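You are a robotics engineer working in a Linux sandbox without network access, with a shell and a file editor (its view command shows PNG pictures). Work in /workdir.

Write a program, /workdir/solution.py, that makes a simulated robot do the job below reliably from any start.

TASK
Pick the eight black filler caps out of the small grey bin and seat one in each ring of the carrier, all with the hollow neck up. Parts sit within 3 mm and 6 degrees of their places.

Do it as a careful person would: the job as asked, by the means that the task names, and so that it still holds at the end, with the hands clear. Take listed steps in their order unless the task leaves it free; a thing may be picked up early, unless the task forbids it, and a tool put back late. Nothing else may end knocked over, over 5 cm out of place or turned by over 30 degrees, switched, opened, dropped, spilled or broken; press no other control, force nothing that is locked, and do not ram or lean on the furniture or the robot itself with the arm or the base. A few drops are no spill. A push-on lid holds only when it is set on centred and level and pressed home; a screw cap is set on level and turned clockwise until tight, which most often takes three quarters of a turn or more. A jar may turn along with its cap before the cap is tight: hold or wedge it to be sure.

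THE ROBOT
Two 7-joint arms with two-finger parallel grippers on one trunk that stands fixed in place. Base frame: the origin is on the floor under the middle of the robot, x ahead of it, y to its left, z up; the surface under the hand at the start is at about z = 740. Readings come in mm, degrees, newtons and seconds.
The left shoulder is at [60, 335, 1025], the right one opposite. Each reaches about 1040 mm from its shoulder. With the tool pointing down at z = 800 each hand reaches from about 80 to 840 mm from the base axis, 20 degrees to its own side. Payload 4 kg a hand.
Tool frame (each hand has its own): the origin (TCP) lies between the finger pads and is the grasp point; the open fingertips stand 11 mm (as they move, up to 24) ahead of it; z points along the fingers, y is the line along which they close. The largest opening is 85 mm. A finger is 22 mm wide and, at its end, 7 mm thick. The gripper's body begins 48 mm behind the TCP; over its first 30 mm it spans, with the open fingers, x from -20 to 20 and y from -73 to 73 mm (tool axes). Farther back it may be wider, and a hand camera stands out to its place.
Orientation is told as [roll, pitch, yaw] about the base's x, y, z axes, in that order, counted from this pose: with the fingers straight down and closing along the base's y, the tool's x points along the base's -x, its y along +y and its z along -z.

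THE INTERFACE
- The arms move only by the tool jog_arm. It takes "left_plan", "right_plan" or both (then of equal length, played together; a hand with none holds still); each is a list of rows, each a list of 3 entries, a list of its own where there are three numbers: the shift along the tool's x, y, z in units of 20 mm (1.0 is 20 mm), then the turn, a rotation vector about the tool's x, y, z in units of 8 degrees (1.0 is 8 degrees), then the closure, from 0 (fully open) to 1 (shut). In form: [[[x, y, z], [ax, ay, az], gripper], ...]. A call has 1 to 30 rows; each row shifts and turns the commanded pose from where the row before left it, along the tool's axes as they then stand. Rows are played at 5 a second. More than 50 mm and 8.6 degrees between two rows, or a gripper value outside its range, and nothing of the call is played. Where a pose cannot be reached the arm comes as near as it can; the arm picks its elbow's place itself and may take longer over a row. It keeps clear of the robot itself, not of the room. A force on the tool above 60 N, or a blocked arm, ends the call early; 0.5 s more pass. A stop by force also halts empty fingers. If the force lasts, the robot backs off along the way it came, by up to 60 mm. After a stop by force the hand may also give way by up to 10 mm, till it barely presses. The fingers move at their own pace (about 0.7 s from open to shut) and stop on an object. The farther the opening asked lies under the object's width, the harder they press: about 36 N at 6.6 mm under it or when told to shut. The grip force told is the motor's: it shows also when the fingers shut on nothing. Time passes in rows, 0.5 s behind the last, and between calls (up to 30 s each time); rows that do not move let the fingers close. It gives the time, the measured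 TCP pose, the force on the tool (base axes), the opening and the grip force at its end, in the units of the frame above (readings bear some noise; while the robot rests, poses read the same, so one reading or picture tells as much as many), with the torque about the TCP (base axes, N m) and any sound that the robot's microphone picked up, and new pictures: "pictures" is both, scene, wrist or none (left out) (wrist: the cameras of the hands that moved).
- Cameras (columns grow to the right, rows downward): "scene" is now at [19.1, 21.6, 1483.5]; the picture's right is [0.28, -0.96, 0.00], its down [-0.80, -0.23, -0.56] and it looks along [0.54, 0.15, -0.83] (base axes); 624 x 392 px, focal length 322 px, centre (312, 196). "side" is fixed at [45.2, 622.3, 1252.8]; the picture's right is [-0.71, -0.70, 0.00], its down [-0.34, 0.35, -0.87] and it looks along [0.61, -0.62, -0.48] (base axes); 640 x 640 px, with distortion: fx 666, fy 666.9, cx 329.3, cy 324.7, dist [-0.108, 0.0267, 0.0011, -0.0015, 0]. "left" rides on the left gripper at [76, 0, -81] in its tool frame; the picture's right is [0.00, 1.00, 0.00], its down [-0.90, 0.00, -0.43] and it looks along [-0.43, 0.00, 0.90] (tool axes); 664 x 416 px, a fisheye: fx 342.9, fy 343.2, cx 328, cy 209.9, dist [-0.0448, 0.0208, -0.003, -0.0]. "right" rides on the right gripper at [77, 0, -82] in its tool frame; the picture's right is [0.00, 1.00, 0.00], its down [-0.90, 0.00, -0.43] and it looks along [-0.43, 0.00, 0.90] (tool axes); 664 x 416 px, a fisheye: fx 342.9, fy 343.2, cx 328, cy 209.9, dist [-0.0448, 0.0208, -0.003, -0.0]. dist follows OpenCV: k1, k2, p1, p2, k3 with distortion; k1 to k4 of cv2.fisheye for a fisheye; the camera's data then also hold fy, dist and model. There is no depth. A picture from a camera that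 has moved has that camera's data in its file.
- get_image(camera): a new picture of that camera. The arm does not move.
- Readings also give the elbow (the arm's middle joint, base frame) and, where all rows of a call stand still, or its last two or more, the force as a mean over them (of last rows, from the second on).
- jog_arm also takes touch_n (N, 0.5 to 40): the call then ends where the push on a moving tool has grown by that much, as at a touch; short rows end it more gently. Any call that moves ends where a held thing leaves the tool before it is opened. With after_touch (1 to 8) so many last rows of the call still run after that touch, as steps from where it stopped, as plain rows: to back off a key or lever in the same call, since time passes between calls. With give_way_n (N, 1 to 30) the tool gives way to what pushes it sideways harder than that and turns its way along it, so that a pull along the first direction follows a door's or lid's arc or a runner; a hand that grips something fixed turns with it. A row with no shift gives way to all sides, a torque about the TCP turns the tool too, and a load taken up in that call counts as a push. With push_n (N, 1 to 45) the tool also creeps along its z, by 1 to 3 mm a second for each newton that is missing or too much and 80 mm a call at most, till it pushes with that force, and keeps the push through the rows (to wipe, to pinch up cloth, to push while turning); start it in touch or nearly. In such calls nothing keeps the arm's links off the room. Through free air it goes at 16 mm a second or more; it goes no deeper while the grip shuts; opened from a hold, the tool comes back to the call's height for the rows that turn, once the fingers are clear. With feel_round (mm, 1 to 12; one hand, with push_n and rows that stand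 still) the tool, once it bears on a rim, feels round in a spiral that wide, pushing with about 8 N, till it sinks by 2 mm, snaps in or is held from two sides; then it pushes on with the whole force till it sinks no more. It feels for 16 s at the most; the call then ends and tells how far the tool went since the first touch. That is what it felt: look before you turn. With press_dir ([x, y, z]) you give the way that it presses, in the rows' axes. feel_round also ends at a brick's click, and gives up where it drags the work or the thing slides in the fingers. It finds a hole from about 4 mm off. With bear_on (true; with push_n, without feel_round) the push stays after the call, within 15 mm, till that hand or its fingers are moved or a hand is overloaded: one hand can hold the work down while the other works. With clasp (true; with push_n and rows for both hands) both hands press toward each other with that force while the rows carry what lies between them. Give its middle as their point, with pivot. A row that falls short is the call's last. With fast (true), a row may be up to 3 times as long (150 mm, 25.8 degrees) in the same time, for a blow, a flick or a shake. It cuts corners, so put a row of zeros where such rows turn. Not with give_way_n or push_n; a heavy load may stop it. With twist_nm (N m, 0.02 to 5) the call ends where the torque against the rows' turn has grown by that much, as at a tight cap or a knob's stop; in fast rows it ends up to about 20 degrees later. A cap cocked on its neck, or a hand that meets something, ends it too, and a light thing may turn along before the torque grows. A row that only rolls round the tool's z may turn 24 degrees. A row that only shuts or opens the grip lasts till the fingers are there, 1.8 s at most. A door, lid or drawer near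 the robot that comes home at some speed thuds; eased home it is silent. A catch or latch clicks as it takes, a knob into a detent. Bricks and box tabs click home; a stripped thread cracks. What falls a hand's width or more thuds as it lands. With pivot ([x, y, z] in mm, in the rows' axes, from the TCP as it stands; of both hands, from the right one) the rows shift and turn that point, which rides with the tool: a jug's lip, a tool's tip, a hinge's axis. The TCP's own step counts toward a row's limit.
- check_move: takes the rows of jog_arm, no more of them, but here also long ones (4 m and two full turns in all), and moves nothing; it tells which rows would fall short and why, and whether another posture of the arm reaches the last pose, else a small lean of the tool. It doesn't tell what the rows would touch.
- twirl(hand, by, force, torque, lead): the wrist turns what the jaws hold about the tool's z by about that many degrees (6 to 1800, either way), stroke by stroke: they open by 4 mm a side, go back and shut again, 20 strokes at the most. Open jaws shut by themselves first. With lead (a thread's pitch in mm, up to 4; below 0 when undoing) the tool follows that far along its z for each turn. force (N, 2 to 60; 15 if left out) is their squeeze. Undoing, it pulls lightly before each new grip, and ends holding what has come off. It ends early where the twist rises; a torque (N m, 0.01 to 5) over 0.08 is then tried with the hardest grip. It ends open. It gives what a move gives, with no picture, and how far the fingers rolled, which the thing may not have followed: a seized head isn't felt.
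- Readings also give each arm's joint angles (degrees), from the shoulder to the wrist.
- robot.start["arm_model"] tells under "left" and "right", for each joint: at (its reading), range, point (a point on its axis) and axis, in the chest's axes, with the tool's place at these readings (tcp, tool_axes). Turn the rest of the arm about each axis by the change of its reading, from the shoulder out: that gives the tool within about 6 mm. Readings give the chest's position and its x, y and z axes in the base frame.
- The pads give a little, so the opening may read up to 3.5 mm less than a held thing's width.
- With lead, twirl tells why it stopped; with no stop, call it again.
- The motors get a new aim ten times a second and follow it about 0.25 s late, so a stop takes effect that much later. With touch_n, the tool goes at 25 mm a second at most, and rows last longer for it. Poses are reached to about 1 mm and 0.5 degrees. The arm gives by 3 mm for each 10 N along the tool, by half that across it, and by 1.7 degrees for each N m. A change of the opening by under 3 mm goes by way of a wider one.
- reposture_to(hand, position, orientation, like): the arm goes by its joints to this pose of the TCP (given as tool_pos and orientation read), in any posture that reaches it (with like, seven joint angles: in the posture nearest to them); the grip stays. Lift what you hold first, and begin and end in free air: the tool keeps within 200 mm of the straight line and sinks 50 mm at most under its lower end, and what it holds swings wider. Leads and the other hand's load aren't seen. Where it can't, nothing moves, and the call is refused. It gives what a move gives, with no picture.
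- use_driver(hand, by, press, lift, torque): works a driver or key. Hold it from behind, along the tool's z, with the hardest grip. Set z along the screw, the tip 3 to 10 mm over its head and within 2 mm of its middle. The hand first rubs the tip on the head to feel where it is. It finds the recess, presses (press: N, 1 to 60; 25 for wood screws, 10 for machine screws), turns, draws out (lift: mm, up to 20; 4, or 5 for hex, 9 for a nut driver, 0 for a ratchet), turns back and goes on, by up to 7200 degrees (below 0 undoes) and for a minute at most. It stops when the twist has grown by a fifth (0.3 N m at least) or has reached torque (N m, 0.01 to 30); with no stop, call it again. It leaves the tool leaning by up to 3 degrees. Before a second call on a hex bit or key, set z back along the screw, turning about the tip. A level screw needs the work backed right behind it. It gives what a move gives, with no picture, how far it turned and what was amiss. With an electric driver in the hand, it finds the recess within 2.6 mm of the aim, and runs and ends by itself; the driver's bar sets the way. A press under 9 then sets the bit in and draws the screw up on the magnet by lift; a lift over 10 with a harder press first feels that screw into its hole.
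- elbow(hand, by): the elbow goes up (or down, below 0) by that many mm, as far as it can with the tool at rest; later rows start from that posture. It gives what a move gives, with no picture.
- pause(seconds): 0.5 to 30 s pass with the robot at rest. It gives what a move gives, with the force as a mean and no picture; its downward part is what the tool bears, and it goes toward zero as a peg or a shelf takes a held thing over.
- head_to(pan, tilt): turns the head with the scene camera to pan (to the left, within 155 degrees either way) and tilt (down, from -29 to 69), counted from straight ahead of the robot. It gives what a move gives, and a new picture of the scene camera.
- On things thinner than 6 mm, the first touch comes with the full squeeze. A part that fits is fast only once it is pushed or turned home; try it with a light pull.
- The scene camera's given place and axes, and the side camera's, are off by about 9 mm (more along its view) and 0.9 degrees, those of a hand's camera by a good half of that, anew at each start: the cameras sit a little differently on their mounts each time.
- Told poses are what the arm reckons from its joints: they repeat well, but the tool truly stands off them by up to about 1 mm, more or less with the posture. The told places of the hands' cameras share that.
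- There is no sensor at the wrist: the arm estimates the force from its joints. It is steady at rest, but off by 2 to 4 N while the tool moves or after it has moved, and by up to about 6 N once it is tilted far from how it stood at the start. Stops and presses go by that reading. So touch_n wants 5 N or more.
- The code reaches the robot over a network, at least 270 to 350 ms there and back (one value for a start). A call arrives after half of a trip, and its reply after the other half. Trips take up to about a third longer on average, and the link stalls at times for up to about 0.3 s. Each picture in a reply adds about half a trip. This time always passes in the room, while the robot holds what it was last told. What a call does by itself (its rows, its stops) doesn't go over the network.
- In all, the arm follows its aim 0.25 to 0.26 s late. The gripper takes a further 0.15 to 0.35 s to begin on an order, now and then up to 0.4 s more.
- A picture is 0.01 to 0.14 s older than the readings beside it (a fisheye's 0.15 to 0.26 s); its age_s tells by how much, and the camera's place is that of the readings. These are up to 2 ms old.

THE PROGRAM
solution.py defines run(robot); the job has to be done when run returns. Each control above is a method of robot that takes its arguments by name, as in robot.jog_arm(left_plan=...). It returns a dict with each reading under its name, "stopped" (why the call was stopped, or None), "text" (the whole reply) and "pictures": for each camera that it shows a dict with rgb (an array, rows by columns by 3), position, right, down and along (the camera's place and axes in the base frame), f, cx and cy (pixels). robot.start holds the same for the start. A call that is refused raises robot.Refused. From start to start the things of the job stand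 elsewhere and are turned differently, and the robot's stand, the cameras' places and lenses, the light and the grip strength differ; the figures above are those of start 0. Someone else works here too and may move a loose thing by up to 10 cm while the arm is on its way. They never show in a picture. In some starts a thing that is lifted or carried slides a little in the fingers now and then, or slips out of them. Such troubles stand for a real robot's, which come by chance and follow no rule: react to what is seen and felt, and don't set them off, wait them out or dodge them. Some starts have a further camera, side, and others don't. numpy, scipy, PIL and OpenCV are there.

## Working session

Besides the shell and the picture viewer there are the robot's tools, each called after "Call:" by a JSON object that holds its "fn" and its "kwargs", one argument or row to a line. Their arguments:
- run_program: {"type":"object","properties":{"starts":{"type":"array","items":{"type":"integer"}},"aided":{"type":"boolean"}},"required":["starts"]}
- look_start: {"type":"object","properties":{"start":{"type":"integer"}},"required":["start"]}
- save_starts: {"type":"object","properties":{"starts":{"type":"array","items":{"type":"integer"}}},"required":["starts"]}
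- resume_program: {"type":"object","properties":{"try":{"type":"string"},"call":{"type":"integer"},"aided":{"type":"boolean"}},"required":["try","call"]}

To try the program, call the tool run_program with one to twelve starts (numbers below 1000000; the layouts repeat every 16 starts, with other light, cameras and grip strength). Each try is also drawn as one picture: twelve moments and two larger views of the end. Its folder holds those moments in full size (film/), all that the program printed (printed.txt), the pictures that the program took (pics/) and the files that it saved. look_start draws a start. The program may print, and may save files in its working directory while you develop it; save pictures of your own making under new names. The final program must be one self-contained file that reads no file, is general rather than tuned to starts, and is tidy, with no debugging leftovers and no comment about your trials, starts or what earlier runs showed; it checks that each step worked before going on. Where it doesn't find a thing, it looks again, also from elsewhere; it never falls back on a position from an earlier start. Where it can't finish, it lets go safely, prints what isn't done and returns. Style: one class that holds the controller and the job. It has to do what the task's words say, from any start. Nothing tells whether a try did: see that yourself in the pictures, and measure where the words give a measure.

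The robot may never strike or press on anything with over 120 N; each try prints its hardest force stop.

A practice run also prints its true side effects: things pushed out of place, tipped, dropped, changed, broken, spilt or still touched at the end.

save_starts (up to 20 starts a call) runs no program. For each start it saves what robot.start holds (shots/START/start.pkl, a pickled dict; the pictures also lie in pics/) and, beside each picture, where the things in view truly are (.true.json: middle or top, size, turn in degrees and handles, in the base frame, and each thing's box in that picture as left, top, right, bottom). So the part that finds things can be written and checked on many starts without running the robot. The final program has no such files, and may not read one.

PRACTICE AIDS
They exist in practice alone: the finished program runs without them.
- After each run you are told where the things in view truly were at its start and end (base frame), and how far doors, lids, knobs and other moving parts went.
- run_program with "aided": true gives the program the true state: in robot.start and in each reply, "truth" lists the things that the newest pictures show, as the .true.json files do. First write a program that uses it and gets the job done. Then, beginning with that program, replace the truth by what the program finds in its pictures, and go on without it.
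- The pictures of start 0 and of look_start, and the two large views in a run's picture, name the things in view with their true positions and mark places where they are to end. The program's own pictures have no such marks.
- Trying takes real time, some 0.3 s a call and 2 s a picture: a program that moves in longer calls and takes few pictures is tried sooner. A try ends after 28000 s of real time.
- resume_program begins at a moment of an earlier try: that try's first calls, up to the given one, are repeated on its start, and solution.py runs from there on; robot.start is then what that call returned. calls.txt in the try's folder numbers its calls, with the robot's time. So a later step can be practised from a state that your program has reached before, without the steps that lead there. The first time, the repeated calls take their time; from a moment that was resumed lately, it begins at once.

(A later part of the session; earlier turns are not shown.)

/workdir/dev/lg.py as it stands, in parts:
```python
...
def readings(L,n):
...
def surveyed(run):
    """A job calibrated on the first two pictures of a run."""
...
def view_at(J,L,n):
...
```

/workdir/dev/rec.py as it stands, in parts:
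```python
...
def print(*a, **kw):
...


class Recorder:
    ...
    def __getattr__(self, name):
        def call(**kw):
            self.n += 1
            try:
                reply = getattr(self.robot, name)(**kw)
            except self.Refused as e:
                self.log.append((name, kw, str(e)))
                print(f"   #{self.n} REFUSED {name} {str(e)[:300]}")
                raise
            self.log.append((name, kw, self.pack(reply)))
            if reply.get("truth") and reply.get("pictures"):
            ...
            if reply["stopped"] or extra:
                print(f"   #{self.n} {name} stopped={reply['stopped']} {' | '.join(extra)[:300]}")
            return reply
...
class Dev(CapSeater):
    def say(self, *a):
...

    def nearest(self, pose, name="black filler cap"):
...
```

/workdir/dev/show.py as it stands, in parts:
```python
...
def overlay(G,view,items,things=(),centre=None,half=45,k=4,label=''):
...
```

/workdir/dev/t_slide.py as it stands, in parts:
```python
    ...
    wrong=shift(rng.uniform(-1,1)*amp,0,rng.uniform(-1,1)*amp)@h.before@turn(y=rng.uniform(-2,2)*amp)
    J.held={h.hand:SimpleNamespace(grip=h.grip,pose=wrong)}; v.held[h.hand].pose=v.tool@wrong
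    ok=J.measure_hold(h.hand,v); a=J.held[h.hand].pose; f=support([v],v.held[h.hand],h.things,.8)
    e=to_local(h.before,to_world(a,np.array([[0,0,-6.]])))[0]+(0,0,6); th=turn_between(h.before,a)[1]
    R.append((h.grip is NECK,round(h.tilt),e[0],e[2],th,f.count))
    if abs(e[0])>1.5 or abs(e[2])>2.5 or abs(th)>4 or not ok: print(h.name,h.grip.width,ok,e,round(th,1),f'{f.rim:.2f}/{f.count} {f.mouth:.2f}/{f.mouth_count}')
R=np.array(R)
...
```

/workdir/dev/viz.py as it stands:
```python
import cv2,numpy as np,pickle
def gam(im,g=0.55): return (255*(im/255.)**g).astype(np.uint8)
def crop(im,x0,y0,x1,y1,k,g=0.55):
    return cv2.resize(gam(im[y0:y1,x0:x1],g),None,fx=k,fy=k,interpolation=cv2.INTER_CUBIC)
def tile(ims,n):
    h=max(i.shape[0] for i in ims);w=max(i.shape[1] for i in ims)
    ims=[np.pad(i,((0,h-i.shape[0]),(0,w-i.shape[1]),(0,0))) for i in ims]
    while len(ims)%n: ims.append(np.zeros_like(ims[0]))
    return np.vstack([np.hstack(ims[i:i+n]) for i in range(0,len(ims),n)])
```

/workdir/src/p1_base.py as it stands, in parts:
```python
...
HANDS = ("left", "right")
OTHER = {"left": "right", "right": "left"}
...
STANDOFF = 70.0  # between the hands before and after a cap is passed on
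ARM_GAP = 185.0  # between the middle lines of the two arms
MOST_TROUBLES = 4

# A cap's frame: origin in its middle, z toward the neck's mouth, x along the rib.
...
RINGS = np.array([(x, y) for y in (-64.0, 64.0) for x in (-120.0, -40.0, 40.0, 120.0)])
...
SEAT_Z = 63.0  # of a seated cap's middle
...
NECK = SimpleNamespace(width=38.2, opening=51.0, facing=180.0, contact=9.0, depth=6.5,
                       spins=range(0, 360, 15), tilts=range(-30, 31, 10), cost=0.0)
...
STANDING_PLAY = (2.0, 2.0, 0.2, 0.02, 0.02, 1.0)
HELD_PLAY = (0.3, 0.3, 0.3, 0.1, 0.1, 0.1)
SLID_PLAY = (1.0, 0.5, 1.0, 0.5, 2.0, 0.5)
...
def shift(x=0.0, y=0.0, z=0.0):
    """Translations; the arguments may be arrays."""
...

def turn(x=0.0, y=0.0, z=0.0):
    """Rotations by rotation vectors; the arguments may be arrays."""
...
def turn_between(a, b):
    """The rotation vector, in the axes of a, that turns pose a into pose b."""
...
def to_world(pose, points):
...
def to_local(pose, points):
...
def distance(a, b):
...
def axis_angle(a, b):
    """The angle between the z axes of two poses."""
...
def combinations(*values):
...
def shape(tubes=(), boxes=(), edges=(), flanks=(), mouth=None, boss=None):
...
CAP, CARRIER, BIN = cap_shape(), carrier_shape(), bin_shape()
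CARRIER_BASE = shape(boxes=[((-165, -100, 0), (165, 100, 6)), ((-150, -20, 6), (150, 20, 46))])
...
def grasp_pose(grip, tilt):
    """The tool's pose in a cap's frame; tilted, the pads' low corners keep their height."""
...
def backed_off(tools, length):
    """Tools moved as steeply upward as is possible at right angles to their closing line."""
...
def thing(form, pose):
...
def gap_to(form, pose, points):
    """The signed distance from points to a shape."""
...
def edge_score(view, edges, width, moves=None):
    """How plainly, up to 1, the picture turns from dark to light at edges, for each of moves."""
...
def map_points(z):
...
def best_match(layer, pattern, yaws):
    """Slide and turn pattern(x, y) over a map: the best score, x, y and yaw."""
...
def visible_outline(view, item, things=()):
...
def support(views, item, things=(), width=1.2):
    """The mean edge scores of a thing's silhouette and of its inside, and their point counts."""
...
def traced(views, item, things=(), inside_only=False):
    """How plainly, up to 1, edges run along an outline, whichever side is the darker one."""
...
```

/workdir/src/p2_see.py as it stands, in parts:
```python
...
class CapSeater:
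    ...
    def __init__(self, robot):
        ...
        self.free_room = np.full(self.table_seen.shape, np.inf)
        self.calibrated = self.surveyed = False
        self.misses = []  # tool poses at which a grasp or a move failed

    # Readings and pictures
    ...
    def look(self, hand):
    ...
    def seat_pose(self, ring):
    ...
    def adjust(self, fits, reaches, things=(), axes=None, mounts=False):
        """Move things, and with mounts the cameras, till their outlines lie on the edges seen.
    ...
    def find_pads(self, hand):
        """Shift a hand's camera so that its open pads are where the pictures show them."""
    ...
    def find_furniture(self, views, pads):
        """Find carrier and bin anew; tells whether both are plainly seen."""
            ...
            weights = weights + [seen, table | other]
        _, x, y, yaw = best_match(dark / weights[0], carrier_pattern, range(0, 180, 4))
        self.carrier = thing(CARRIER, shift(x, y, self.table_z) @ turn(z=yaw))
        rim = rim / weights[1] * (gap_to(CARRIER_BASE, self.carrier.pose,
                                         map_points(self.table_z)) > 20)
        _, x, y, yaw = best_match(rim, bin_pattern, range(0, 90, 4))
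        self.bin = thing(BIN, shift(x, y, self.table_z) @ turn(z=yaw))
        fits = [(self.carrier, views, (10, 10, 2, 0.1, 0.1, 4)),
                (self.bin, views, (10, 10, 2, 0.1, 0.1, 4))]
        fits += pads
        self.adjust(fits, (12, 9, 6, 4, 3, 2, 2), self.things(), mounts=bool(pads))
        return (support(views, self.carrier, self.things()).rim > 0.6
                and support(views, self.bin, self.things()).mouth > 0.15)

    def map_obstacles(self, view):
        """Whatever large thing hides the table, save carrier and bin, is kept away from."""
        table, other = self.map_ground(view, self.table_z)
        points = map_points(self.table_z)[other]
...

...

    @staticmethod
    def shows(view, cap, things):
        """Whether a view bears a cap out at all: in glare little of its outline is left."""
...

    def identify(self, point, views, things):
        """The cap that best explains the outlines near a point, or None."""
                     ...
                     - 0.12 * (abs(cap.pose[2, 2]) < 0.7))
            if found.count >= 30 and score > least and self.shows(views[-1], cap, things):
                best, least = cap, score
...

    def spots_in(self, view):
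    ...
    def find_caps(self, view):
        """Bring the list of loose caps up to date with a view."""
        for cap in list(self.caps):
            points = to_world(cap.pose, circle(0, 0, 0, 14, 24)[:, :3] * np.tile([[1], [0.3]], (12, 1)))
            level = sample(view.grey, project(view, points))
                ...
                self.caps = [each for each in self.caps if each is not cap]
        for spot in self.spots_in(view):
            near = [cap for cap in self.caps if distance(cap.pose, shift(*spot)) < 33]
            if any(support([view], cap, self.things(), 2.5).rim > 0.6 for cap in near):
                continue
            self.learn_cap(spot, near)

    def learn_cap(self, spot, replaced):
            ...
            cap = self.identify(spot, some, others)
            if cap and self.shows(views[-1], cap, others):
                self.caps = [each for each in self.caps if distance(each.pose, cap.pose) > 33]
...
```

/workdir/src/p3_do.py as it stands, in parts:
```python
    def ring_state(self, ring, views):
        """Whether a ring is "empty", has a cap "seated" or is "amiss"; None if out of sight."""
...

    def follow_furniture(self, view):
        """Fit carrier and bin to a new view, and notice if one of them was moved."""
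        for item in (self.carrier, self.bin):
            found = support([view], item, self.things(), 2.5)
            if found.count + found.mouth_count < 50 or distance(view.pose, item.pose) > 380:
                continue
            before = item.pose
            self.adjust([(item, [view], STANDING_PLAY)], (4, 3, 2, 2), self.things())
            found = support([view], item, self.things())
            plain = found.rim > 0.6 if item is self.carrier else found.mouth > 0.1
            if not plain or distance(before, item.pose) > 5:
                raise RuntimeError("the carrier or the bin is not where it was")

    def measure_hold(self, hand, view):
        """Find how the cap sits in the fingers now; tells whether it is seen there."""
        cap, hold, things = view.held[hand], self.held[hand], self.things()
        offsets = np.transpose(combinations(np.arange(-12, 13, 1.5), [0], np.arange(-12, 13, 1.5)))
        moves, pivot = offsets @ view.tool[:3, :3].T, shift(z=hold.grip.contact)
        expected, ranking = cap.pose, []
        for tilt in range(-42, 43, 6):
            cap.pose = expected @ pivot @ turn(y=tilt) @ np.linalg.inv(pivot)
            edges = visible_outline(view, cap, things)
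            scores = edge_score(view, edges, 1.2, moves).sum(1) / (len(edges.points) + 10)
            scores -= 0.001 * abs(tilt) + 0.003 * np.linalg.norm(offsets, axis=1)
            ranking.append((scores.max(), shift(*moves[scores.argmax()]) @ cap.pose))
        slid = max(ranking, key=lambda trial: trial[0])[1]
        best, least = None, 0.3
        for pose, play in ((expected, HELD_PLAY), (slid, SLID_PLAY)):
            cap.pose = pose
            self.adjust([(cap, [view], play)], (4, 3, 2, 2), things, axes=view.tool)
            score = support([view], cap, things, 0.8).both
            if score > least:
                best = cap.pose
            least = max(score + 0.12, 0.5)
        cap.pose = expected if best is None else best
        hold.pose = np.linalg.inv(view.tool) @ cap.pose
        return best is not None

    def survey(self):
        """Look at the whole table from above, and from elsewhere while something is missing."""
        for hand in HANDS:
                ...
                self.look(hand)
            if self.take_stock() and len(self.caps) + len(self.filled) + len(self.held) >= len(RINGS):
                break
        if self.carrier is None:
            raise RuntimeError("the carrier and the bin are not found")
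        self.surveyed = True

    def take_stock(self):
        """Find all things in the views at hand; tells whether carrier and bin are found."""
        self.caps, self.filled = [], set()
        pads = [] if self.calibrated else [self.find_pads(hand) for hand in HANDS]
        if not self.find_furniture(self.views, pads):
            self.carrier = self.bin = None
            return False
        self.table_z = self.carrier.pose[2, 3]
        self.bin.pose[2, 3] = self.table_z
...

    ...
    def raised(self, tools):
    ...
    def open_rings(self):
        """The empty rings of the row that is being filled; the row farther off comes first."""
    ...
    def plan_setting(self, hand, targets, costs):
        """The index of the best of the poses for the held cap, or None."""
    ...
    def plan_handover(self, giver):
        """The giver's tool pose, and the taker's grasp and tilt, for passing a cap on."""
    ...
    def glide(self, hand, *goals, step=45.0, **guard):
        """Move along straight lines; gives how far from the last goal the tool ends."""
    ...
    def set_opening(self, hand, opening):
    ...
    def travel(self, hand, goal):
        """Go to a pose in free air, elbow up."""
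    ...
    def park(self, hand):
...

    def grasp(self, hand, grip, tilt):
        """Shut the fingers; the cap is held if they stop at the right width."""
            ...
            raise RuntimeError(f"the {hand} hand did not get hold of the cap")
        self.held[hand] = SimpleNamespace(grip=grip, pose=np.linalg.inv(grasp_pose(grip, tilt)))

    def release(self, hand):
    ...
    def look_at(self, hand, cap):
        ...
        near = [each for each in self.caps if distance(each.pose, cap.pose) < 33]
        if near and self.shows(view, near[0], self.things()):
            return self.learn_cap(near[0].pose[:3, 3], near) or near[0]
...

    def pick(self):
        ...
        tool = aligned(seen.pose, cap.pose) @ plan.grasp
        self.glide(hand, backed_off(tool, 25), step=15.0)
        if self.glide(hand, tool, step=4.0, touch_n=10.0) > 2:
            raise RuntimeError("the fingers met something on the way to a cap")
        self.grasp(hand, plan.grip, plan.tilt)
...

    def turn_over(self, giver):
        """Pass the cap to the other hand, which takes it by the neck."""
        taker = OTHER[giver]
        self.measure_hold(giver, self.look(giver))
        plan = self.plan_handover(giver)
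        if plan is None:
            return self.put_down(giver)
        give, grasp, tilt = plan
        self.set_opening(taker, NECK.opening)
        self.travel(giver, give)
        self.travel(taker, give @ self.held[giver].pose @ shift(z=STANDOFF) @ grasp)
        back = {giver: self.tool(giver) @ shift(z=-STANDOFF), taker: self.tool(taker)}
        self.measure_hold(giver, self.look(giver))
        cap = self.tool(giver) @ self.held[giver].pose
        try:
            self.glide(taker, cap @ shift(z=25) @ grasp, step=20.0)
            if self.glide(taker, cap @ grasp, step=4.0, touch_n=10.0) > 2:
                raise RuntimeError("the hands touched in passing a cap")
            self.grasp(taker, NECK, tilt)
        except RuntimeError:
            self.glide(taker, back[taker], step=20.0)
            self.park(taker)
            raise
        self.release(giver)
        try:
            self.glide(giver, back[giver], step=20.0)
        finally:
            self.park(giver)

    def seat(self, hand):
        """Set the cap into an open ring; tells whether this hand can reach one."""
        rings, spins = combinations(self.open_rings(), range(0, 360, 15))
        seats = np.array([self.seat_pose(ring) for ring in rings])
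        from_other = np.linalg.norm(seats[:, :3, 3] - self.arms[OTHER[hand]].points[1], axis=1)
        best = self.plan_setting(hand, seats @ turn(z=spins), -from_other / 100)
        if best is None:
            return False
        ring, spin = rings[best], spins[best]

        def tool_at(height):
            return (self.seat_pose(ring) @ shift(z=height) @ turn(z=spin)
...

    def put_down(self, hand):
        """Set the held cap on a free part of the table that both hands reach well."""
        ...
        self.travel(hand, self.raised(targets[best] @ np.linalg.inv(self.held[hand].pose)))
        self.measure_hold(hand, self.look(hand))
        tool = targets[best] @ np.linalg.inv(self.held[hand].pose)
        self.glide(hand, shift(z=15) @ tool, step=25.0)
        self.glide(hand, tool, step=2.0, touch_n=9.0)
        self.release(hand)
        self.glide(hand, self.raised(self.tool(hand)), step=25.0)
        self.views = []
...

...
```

```bash
cd /workdir && cat > dev/ed.py <<'E'
def sub(path, old, new, count=1):
    s=open(path).read(); assert s.count(old)>=1,(path,old); open(path,'w').write(s.replace(old,new,count))
def between(path,a,b,new):
    s=open(path).read(); i=s.index(a); j=s.index(b,i) if b else len(s); open(path,'w').write(s[:i]+new+s[j:])
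P1,P2,P3='/workdir/src/p1_base.py','/workdir/src/p2_see.py','/workdir/src/p3_do.py'
E
python3 - <<'E'
exec(open('/workdir/dev/ed.py').read())
sub(P1,'MOST_TROUBLES = 4\n','PLAIN = 0.55  # the least score of an outline that is really there\nMOST_TROUBLES = 4\n')
between(P2,'    @staticmethod\n    def shows','    def identify(','')
sub(P2,'self.shows(views[-1], cap, things)','traced(views[-1:], cap, things) > PLAIN')
sub(P2,'self.shows(views[-1], cap, others)','traced(views[-1:], cap, others) > PLAIN')
sub(P3,'self.shows(view, near[0], self.things())','traced([view], near[0], self.things()) > PLAIN')
sub(P2,'''            if any(support([view], cap, self.things(), 2.5).rim > 0.6 for cap in near):
                continue
            self.learn_cap(spot, near)
''','''            if all(traced([view], cap, self.things()) < PLAIN for cap in near):
                self.learn_cap(spot, near)
''')
between(P2,'        for cap in list(self.caps):\n            points','        for spot in self.spots_in(view):','''        things = self.things()
        self.caps = [cap for cap in self.caps if distance(view.pose, cap.pose) > 400
                     or len(visible_outline(view, cap, things).points) < 55
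                     or traced([view], cap, things) > 0.3]
''')
# furniture
between(P2,'''        _, x, y, yaw = best_match(dark / weights[0]''','    def map_obstacles(','''        _, x, y, yaw = best_match(dark / weights[0], carrier_pattern, range(0, 180, 4))
        carrier = thing(CARRIER, shift(x, y, self.table_z) @ turn(z=yaw))
        rim = rim / weights[1] * (gap_to(CARRIER_BASE, carrier.pose, map_points(self.table_z)) > 20)
        _, x, y, yaw = best_match(rim, bin_pattern, range(0, 90, 4))
        box = thing(BIN, shift(x, y, self.table_z) @ turn(z=yaw))
        fits = [(item, views, (10, 10, 2, 0.1, 0.1, 4)) for item in (carrier, box)] + pads
        for reaches in ((12, 9, 6), (4, 3, 2, 2)):
            things = [carrier, box] + [thing(CAP, carrier.pose @ shift(*ring, SEAT_Z))
                                       for ring in RINGS if self.calibrated]
            self.adjust(fits, reaches, things, mounts=bool(pads))
        if min(traced(views, carrier, things), traced(views, box, things)) < PLAIN:
            return False
        self.carrier, self.bin = carrier, box
        return True

''')
between(P3,'    def follow_furniture(','    def survey(','''    def follow_furniture(self, view):
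        """Fit the carrier to a new view, and notice if it or the bin was moved."""
        for item in (self.carrier, self.bin):
            before = item.pose
            if (distance(view.pose, before) > 380
                    or len(visible_outline(view, item, self.things()).points) < 50):
                continue
            if item is self.carrier:
                self.adjust([(item, [view], STANDING_PLAY)], (4, 3, 2, 2), self.things())
            if traced([view], item, self.things()) < PLAIN or distance(before, item.pose) > 4:
                raise RuntimeError("the carrier or the bin is not where it was")

    def measure_hold(self, hand, views):
        """Find how the cap sits in the fingers; gives how far it has slid since it was gripped."""
        hold, things, tool = self.held[hand], self.things(), self.tool(hand)
        expected = tool @ hold.pose
        cap = thing(CAP, expected)
        for view in views:
            view.held[hand] = cap
        offsets = np.transpose(combinations(np.arange(-12, 13, 1.5), [0], np.arange(-12, 13, 1.5)))
        moves, pivot, ranking = offsets @ tool[:3, :3].T, shift(z=hold.grip.contact), []
        for tilt in range(-40, 41, 5):
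            cap.pose = expected @ pivot @ turn(y=tilt) @ np.linalg.inv(pivot)
            scores = np.hstack([edge_score(view, visible_outline(view, cap, things), 1.2, moves)
                                for view in views])
            scores = (scores.sum(1) / (scores.shape[1] + 10) - 0.003 * abs(tilt)
                      - 0.005 * np.linalg.norm(offsets, axis=1))
            ranking.append((scores.max(), shift(*moves[scores.argmax()]) @ cap.pose))
        trials = []
        for pose, play, handicap in ((expected, HELD_PLAY, 0.0),
                                     (max(ranking, key=lambda trial: trial[0])[1], SLID_PLAY, 0.1)):
            cap.pose = pose
            self.adjust([(cap, views, play)], (4, 3, 2, 2), things, axes=tool)
            trials.append((traced(views, cap, things) - handicap, cap.pose))
        score, cap.pose = max(trials, key=lambda trial: trial[0])
        if score < 0.3:
            cap.pose = expected
            return np.inf
        hold.pose = np.linalg.inv(tool) @ cap.pose
        return distance(hold.pose, hold.gripped) + axis_angle(hold.pose, hold.gripped) / 4

''')
sub(P3,'''        self.held[hand] = SimpleNamespace(grip=grip, pose=np.linalg.inv(grasp_pose(grip, tilt)))
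''','''        pose = np.linalg.inv(grasp_pose(grip, tilt))
        self.held[hand] = SimpleNamespace(grip=grip, pose=pose, gripped=pose)
''')
sub(P3,'''            if self.take_stock() and len(self.caps) + len(self.filled) + len(self.held) >= len(RINGS):
                break
        if self.carrier is None:
            raise RuntimeError("the carrier and the bin are not found")
        self.surveyed = True
''','''            self.surveyed = self.take_stock()
            if self.surveyed and len(self.caps) + len(self.filled) + len(self.held) >= len(RINGS):
                break
        if not self.surveyed:
            raise RuntimeError("the carrier and the bin are not found")
''')
sub(P3,'''        self.caps, self.filled = [], set()
        pads = [] if self.calibrated else [self.find_pads(hand) for hand in HANDS]
        if not self.find_furniture(self.views, pads):
            self.carrier = self.bin = None
            return False
''','''        pads = [] if self.calibrated else [self.find_pads(hand) for hand in HANDS]
        if not self.find_furniture(self.views, pads):
            return False
        self.caps, self.filled = [], set()
''')
sub(P3,'''        self.glide(hand, backed_off(tool, 25), step=15.0)
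        if self.glide(hand, tool, step=4.0, touch_n=10.0) > 2:
''','''        if self.glide(hand, backed_off(tool, 35), tool, step=5.0, touch_n=10.0) > 3:
''')
between(P3,'    def turn_over(','    def put_down(','''    def turn_over(self, giver):
        """Pass the cap to the other hand, which takes it by the neck."""
        taker = OTHER[giver]
        self.measure_hold(giver, [self.look(giver)])
        plan = self.plan_handover(giver)
        if plan is None:
            return self.put_down(giver)
        give, grasp, tilt = plan
        self.set_opening(taker, NECK.opening)
        self.travel(giver, give)
        self.travel(taker, give @ self.held[giver].pose @ shift(z=STANDOFF) @ grasp)
        back = {giver: self.tool(giver) @ shift(z=-STANDOFF), taker: self.tool(taker)}
        try:
            if np.isinf(self.measure_hold(giver, [self.look(hand) for hand in HANDS])):
                raise RuntimeError("the cap that is to be passed on is not plainly seen")
            cap = self.tool(giver) @ self.held[giver].pose
            if self.glide(taker, cap @ shift(z=40) @ grasp, cap @ grasp, step=5.0, touch_n=10.0) > 3:
                raise RuntimeError("the hands touched in passing a cap")
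            self.grasp(taker, NECK, tilt)
        except RuntimeError:
            self.glide(taker, back[taker], step=20.0)
            self.park(taker)
            raise
        self.release(giver)
        try:
            self.glide(giver, back[giver], step=20.0)
        finally:
            self.park(giver)

    def seat(self, hand):
        """Set the cap into an open ring; tells if it is done, or if a new grip is needed."""
        rings, spins = combinations(self.open_rings(), range(0, 360, 15))
        seats = np.array([self.seat_pose(ring) for ring in rings])
        from_other = np.linalg.norm(seats[:, :3, 3] - self.arms[OTHER[hand]].points[1], axis=1)
        best = self.plan_setting(hand, seats @ turn(z=spins), -from_other / 100)
        if best is None:
            return False
        ring, spin = rings[best], spins[best]

        def tool_at(height):
            return (self.seat_pose(ring) @ shift(z=height) @ turn(z=spin)
                    @ np.linalg.inv(self.held[hand].pose))

        def hold_is_good():
            view = self.look(hand)
            slide = self.measure_hold(hand, [view])
            self.follow_furniture(view)
            return slide < 2 + 3 * self.regrips

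        self.park(OTHER[hand])
        self.travel(hand, self.raised(tool_at(0)))
        if not hold_is_good():
            return False
        self.glide(hand, tool_at(24), step=20.0)
        if not hold_is_good():
            return False
        if self.glide(hand, tool_at(15), tool_at(-0.7), step=2.5, touch_n=9.0) > 3:
            self.misses.append(tool_at(0))
            return False
        self.release(hand)
        self.glide(hand, self.raised(self.tool(hand)), step=25.0)
        if self.ring_state(ring, [self.look(hand)]) != "seated":
            raise RuntimeError("a cap is not seen to sit in its ring")
        self.filled.add(ring)
        self.regrips = 0
        return True

''')
sub(P3,'self.measure_hold(hand, self.look(hand))','self.measure_hold(hand, [self.look(hand)])')
sub(P3,'''        self.glide(hand, shift(z=15) @ tool, step=25.0)
        self.glide(hand, tool, step=2.0, touch_n=9.0)
        self.release(hand)
''','''        self.glide(hand, shift(z=20) @ tool, step=25.0)
        self.glide(hand, shift(z=-3) @ tool, step=2.5, touch_n=8.0)
        self.release(hand)
        self.regrips += 1
''')
sub(P2,'''        self.calibrated = self.surveyed = False
''','''        self.calibrated = self.surveyed = False
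        self.regrips = 0  # caps put down since the last one was seated
''')
s=open('/workdir/dev/rec.py').read()
a=s.index('    def measure_hold('); b=s.index('    def grasp(')
s=s[:a]+'''    def measure_hold(self, hand, views):
        before = self.held[hand].pose
        self.robot.marks.append((self.robot.n, hand, self.held[hand].grip.width, before, self.mounts[hand], [(i.pose, i.form is CAP) for i in self.things()]))
        slide = super().measure_hold(hand, views)
        after = self.held[hand].pose
        self.say("  hold" if slide < 1.5 else "  HOLD", f"{slide:.1f}", (after - self.held[hand].gripped)[:3, 3], turn_between(self.held[hand].gripped, after)[1].round(1), "traced", [round(float(traced([v], v.held[hand], self.things())), 2) for v in views], self.nearest(self.tool(hand) @ after))
        return slide

'''+s[b:]
s=s.replace('''                print(f"   #{self.n} {name} stopped={reply['stopped']} {' | '.join(extra)[:300]}")''','''                print(f"   #{self.n} {name} {' | '.join(extra)[:90]}")''')
open('/workdir/dev/rec.py','w').write(s)
s=open('/workdir/dev/t_slide.py').read()
s=s.replace("pose=wrong)}","pose=wrong,gripped=wrong)};J.tool=lambda hand:v.tool").replace("J.measure_hold(h.hand,v);","round(J.measure_hold(h.hand,[v]),1); S.append((ok,distance(wrong,h.before)+axis_angle(wrong,h.before)/4,abs(to_local(h.before,to_world(J.held[h.hand].pose,np.array([[0,0,-6.]])))[0,0]),h.grip is NECK));").replace("R=[]","R=[];S=[]").replace("or not ok:","or ok>99 or (amp==0 and ok>1.5):")
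s+="S=np.array(S,float); m=(S[:,0]<2)&(S[:,3]>0); print('accepted',m.sum(),'of',(S[:,3]>0).sum(),'lateral errs',np.sort(S[m,2])[::-1][:8],'slides',np.sort(S[S[:,3]>0,0])[::-1][:8])\n"
open('/workdir/dev/t_slide.py','w').write(s)
E
python3 dev/t_slide.py 4 008_start{0,1,6,9} > /tmp/a.txt & python3 dev/t_slide.py 0 008_start{0,1,6,9}; wait; tail -12 /tmp/a.txt
cat > dev/t_resurvey.py <<'E'
exec(open('/workdir/dev/lg.py').read())
for run in sys.argv[1:]:
    J,L=surveyed(run); C=J.carrier.pose
    ns=[n for n,e in enumerate(L) if e[0]=='get_image' and readings(L,n)[e[1]['camera']+'_tool_pos'][2]>1010][2:]
    st=[i for i,n in enumerate(ns) if L[n][1]['camera']=='left' and abs(readings(L,n)['left_tool_pos'][0]-610)<5]
    for i in st[:3]:
        J.views=[]
        for k in range(0,6,2):
            if i+k+1>=len(ns) or (k and i+k in st): break
            J.views+=[view_at(J,L,n) for n in ns[i+k:i+k+2]]; t=time.time(); ok=J.take_stock()
            print(run,ns[i+k],ok,(J.carrier.pose-C)[:3,3],J.bin.pose[:3,3],[(J.ring_state(r,J.views) or '-')[0] for r in range(8)],[c.pose[:3,3] for c in J.caps],'%.2f %.2f'%tuple(traced(J.views,i,J.things()) for i in (J.carrier,J.bin)),'t%.0f'%(time.time()-t))
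E
python3 dev/t_resurvey.py 008_start{0,1} > /tmp/a.txt & python3 dev/t_resurvey.py 008_start{6,9} | cut -c1-200; wait; cut -c1-200 /tmp/a.txt
```

```text
neck -30.0 4 mean [ 0.   0.5 -0.  42.8] rms [0.1 0.5 0. ]
neck -20.0 6 mean [ 0.   0.2 -0.  32.2] rms [0.1 0.3 0. ]
neck -10.0 10 mean [ 0.1  0.   0.  29.7] rms [0.1 0.2 0. ]
neck 0.0 14 mean [-0.1 -0.2 -0.  33. ] rms [0.4 0.3 0. ]
neck 10.0 8 mean [ 0.3  0.3  0.  29.9] rms [0.4 0.3 0. ]
neck 20.0 6 mean [-0.1 -0.  -0.  13.3] rms [0.2 0.1 0. ]
flange -20.0 6 mean [ 0.3  0.2  0.  36.2] rms [0.5 0.3 0. ]
flange -10.0 1 mean [-0.4 -0.3 -0.  34. ] rms [0.4 0.3 0. ]
flange 0.0 6 mean [-0.2 -0.3 -0.  34. ] rms [0.3 0.3 0. ]
flange 10.0 1 mean [ 0.1 -0.2 -0.  58. ] rms [0.1 0.2 0. ]
flange 20.0 2 mean [ 0.2 -0.  -0.  42. ] rms [0.2 0.1 0. ]
accepted 48 of 48 lateral errs [0.9 0.7 0.6 0.6 0.5 0.5 0.4 0.4] slides [1.1 0.9 0.8 0.7 0.7 0.6 0.6 0.6]
neck -30.0 4 mean [ 1.4  0.4  2.2 43. ] rms [1.9 0.5 3.7]
neck -20.0 6 mean [-0.1  0.4  2.3 32.5] rms [2.  0.9 3.3]
neck -10.0 10 mean [ 0.1  0.1 -1.4 30.4] rms [2.5 1.7 4.5]
neck 0.0 14 mean [-0.4  0.  -0.2 35.1] rms [2.  1.8 4.1]
neck 10.0 8 mean [ 1.1 -0.7 -1.8 28.9] rms [2.  1.6 5. ]
neck 20.0 6 mean [-0.2 -0.9  1.4 11.7] rms [1.4 3.2 2.8]
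flange -20.0 6 mean [ 0.4  1.5 -0.3 38.2] rms [0.8 1.9 3.4]
flange -10.0 1 mean [-2.3  4.1 -7.6 43. ] rms [2.3 4.1 7.6]
flange 0.0 6 mean [-1.1 -0.   2.1 36.2] rms [1.9 1.2 2.8]
flange 10.0 1 mean [ 4.1 -1.5 -6.  49. ] rms [4.1 1.5 6. ]
flange 20.0 2 mean [ 0.4 -0.2 -2.3 39.5] rms [1.  0.8 2.3]
accepted 23 of 48 lateral errs [4.5 4.4 4.1 3.8 3.  2.9 2.5 2.2] slides [7.5 6.1 5.9 5.  4.9 4.9 4.7 4.6]
008_start6 214 True [0.  0.3 0. ] [ 621.4 -159.7  739.7] ['s', 's', 's', 's', 's', 'e', '-', '-'] [array([736.7, -45.8, 762.2])] 0.81 0.77 t7
008_start6 220 True [-0.1 -0.3  0.1] [ 621.5 -159.3  739.7] ['s', 's', 's', 's', 's', 'e', 'a', 's'] [array([736.8, -46.4, 762. ])] 0.84 0.78 t13
008_start6 226 True [ 0.  -0.2  0.1] [ 621.4 -159.7  739.7] ['s', 's', 's', 's', 's', 'e', 'a', 's'] [array([736.8, -46.3, 762. ])] 0.83 0.76 t20
008_start6 246 True [-0.1  0.2 -0.2] [ 621.1 -159.8  739.4] ['s', 's', 's', 's', 's', 'e', '-', '-'] [array([736.8, -45.9, 761.9])] 0.80 0.77 t6
008_start6 252 True [-0.2 -0.3  0. ] [ 621.3 -159.3  739.7] ['s', 's', 's', 's', 's', 'e', 's', 's'] [array([736.6, -46. , 762. ])] 0.91 0.78 t12
008_start6 258 True [-0.1 -0.3  0. ] [ 621.1 -159.5  739.6] ['s', 's', 's', 's', 's', 'e', 's', 's'] [array([736.6, -46.3, 762.1])] 0.90 0.77 t19
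008_start6 278 True [ 0.2  0.3 -0.1] [ 621.5 -159.8  739.5] ['s', 's', 's', 's', 's', 'e', '-', '-'] [array([737. , -46.1, 762. ])] 0.81 0.76 t6
008_start6 284 True [-0.  -0.3 -0. ] [ 621.6 -159.4  739.6] ['s', 's', 's', 's', 's', 'e', 'a', 's'] [array([736.7, -46.3, 761.9])] 0.84 0.77 t11
008_start6 290 True [ 0.2 -0.2 -0. ] [ 621.6 -159.7  739.6] ['s', 's', 's', 's', 's', 'e', 'a', 's'] [array([736.9, -46.5, 761.9])] 0.84 0.77 t20
008_start9 206 True [-0.1 -0.  -0.3] [ 621.6 -259.8  739.8] ['-', 's', 's', 's', 'e', 's', 's', 's'] [array([ 871.9, -344.5,  757.3])] 0.90 0.74 t4
008_start9 212 True [-0.  -0.1 -0.4] [ 621.9 -259.7  739.7] ['s', 's', 's', 's', 'e', 's', 's', 's'] [array([ 871.9, -344.5,  757.1])] 0.90 0.79 t7
008_start9 218 True [ 0.  -0.1 -0.4] [ 621.6 -259.8  739.7] ['s', 's', 's', 's', 'e', 's', 's', 's'] [array([ 872.2, -344.5,  756.9])] 0.89 0.75 t12
008_start9 238 True [ 0.1  0.  -0.3] [ 621.8 -260.1  739.8] ['-', 's', 's', 's', 'e', 's', 's', 's'] [array([ 872.2, -344.8,  757.3])] 0.90 0.73 t4
008_start9 244 True [ 0.2 -0.2 -0.2] [ 621.8 -259.9  739.8] ['s', 's', 's', 's', 'e', 's', 's', 's'] [array([ 872. , -344.9,  757.2])] 0.90 0.78 t8
008_start9 250 True [ 0.2 -0.1 -0.3] [ 621.8 -260.1  739.8] ['s', 's', 's', 's', 'e', 's', 's', 's'] [array([ 872.1, -345. ,  757.1])] 0.89 0.75 t9
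008_start9 270 True [ 0.1  0.1 -0. ] [ 621.7 -259.6  740.1] ['-', 's', 's', 's', 'e', 's', 's', 's'] [array([ 871.8, -344.5,  757.5])] 0.90 0.74 t3
008_start9 276 True [ 0.1 -0.2 -0.1] [ 621.9 -259.8  740. ] ['s', 's', 's', 's', 'e', 's', 's', 's'] [array([ 871.9, -344.9,  757.4])] 0.90 0.78 t7
008_start9 282 True [ 0.1 -0.1  0. ] [ 621.7 -259.8  740.1] ['s', 's', 's', 's', 'e', 's', 's', 's'] [array([ 871.9, -344.8,  757.4])] 0.89 0.74 t9
008_start0 137 True [0.4 0.  0.1] [ 671.7 -109.5  739.7] ['s', 's', 's', 's', '-', 'e', '-', 'e'] [array([790.3, -26.5, 762.1]), array([ 757.3, -197.1,  762.3]), array([ 593. , -113.2,  762.2])] 0.88 
008_start0 143 True [ 0.1 -0.  -0.4] [ 671.9 -108.7  739.3] ['s', 's', 's', 's', 's', 'e', 'e', 'e'] [array([ 757.5, -197. ,  762.1]), array([ 592.7, -113.1,  762. ]), array([790.4, -26.5, 761.8])] 0.
008_start0 233 True [ 0.4 -0.6  0.6] [ 671.3 -109.1  740.2] ['-', 's', 's', 's', '-', '-', 's', 's'] [array([790.2, -26.7, 762.8])] 0.79 0.80 t6
008_start0 239 True [ 0.  -0.5 -0.4] [ 671.6 -108.5  739.3] ['s', 's', 's', 's', '-', 'e', 's', 's'] [array([790.4, -26.8, 762.1])] 0.88 0.82 t7
008_start0 245 True [ 0.1 -0.5 -0. ] [ 671.4 -109.1  739.6] ['s', 's', 's', 's', '-', 'e', 's', 's'] [array([790.4, -26.4, 762.3])] 0.88 0.80 t14
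008_start0 265 True [ 0.1 -0.2  0.6] [ 671.5 -109.   740.3] ['-', 's', 's', 's', '-', '-', 's', 's'] [array([790.2, -26.3, 762.7])] 0.79 0.80 t6
008_start0 271 True [ 0.1 -0.4 -0. ] [ 671.7 -108.4  739.6] ['s', 's', 's', 's', '-', 'e', 's', 's'] [array([790.4, -26.4, 762.2])] 0.87 0.82 t9
008_start0 277 True [ 0.1 -0.3  0.2] [ 671.3 -109.   739.8] ['s', 's', 's', 's', '-', 'e', 's', 's'] [array([790.2, -26.1, 762.4])] 0.87 0.79 t15
008_start1 96 True [ 0.2  0.3 -0.5] [ 672.1 -110.   738.8] ['s', 's', 's', '-', 'e', 'e', 'e', 'e'] [array([ 679.2, -157.3,  761.5]), array([772.8, 116.5, 756.5]), array([ 770.5, -307. ,  756.3]), arr
008_start1 102 True [ 0.4  0.1 -0.3] [ 672.3 -109.1  739. ] ['s', 's', 's', 'e', 'e', 'e', 'e', 'e'] [array([ 679. , -156.9,  761.7]), array([ 770.1, -306.5,  756.5]), array([772.7, 116.5, 756.6]), ar
008_start1 240 True [ 0.3  0.4 -0.5] [ 671.5 -109.5  738.8] ['s', 's', 's', '-', 'e', 's', 's', 's'] [] 0.85 0.71 t6
008_start1 246 True [ 0.4  0.1 -0.5] [ 672.1 -109.   738.8] ['s', 's', 's', 's', 'e', 's', 's', 's'] [] 0.90 0.76 t8
008_start1 252 True [ 0.2  0.1 -0.1] [ 672.1 -109.4  739.2] ['s', 's', 's', 's', 'e', 's', 's', 's'] [] 0.90 0.75 t17
008_start1 272 True [ 0.3  0.3 -0.7] [ 671.4 -110.1  738.7] ['s', 's', 's', '-', 'e', 's', 's', 's'] [] 0.86 0.71 t6
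008_start1 278 True [ 0.4 -0.1 -0.5] [ 672.  -109.4  738.8] ['s', 's', 's', 's', 'e', 's', 's', 's'] [] 0.90 0.76 t8
008_start1 284 True [ 0.4  0.  -0.4] [ 671.9 -109.8  738.9] ['s', 's', 's', 's', 'e', 's', 's', 's'] [] 0.90 0.75 t16
```

```bash
cd /workdir && cat > dev/t_x.py <<'E'
exec(open('/workdir/dev/lg.py').read())
ims=[]
for run,ring,ns in (('008_start9',5,(203,206,209,212,215,218)),('008_start6',6,(214,217,220,223,226,229)),('008_start0',4,(233,236,239,242,245,248))):
    J,L=surveyed(run); J.filled=set(range(8))-{4 if '9' in run else 5}; J.caps=[]
    for n in ns:
        while L[n][0]!='get_image': n+=1
        v=view_at(J,L,n); c=thing(CAP,J.seat_pose(ring)); o=[i for i in J.things() if distance(i.pose,c.pose)>20]
        f=support([v],c,o); print(run,n,J.ring_state(ring,[v]),'d%.0f'%distance(v.pose,c.pose),'rim %.2f/%d mouth %.2f/%d'%(f.rim,f.count,f.mouth,f.mouth_count),'tr %.2f'%traced([v],c,inside_only=True))
        ims.append(show.overlay(G,v,[(c,(0,0,255))],o,c.pose[:3,3],52,3,f'{run} {n}'))
cv2.imwrite('/workdir/v/a.png',tile(ims,6))
E
python3 dev/t_x.py
```

```text
008_start9 203 amiss d176 rim 0.00/0 mouth 0.07/58 tr 0.51
008_start9 206 seated d339 rim 0.00/0 mouth 0.45/54 tr 0.70
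008_start9 209 amiss d473 rim 1.00/9 mouth 0.35/48 tr 0.09
008_start9 212 seated d326 rim 0.00/0 mouth 0.40/58 tr 0.72
008_start9 215 None d490 rim 0.00/0 mouth 0.00/0 tr 0.00
008_start9 218 seated d376 rim 0.00/0 mouth 0.28/58 tr 0.44
008_start6 214 None d349 rim 0.00/0 mouth 0.00/0 tr 0.00
008_start6 217 None d569 rim 0.00/0 mouth 0.30/18 tr 0.49
008_start6 220 amiss d320 rim 0.00/0 mouth 0.28/58 tr 0.55
008_start6 223 None d581 rim 0.00/0 mouth 0.00/0 tr 0.00
008_start6 226 None d417 rim 0.00/0 mouth 0.00/0 tr 0.00
008_start6 230 None d519 rim 1.00/7 mouth 0.76/45 tr 0.64
008_start0 233 None d387 rim 0.00/0 mouth 0.00/0 tr 0.00
008_start0 236 None d569 rim 1.00/10 mouth 0.85/14 tr 0.57
008_start0 239 None d346 rim 0.00/0 mouth 0.24/31 tr 0.70
008_start0 242 None d573 rim 0.00/0 mouth 0.00/0 tr 0.00
008_start0 245 None d453 rim 0.00/0 mouth 0.00/0 tr 0.00
008_start0 249 None d532 rim 0.00/0 mouth 0.00/0 tr 0.00
```

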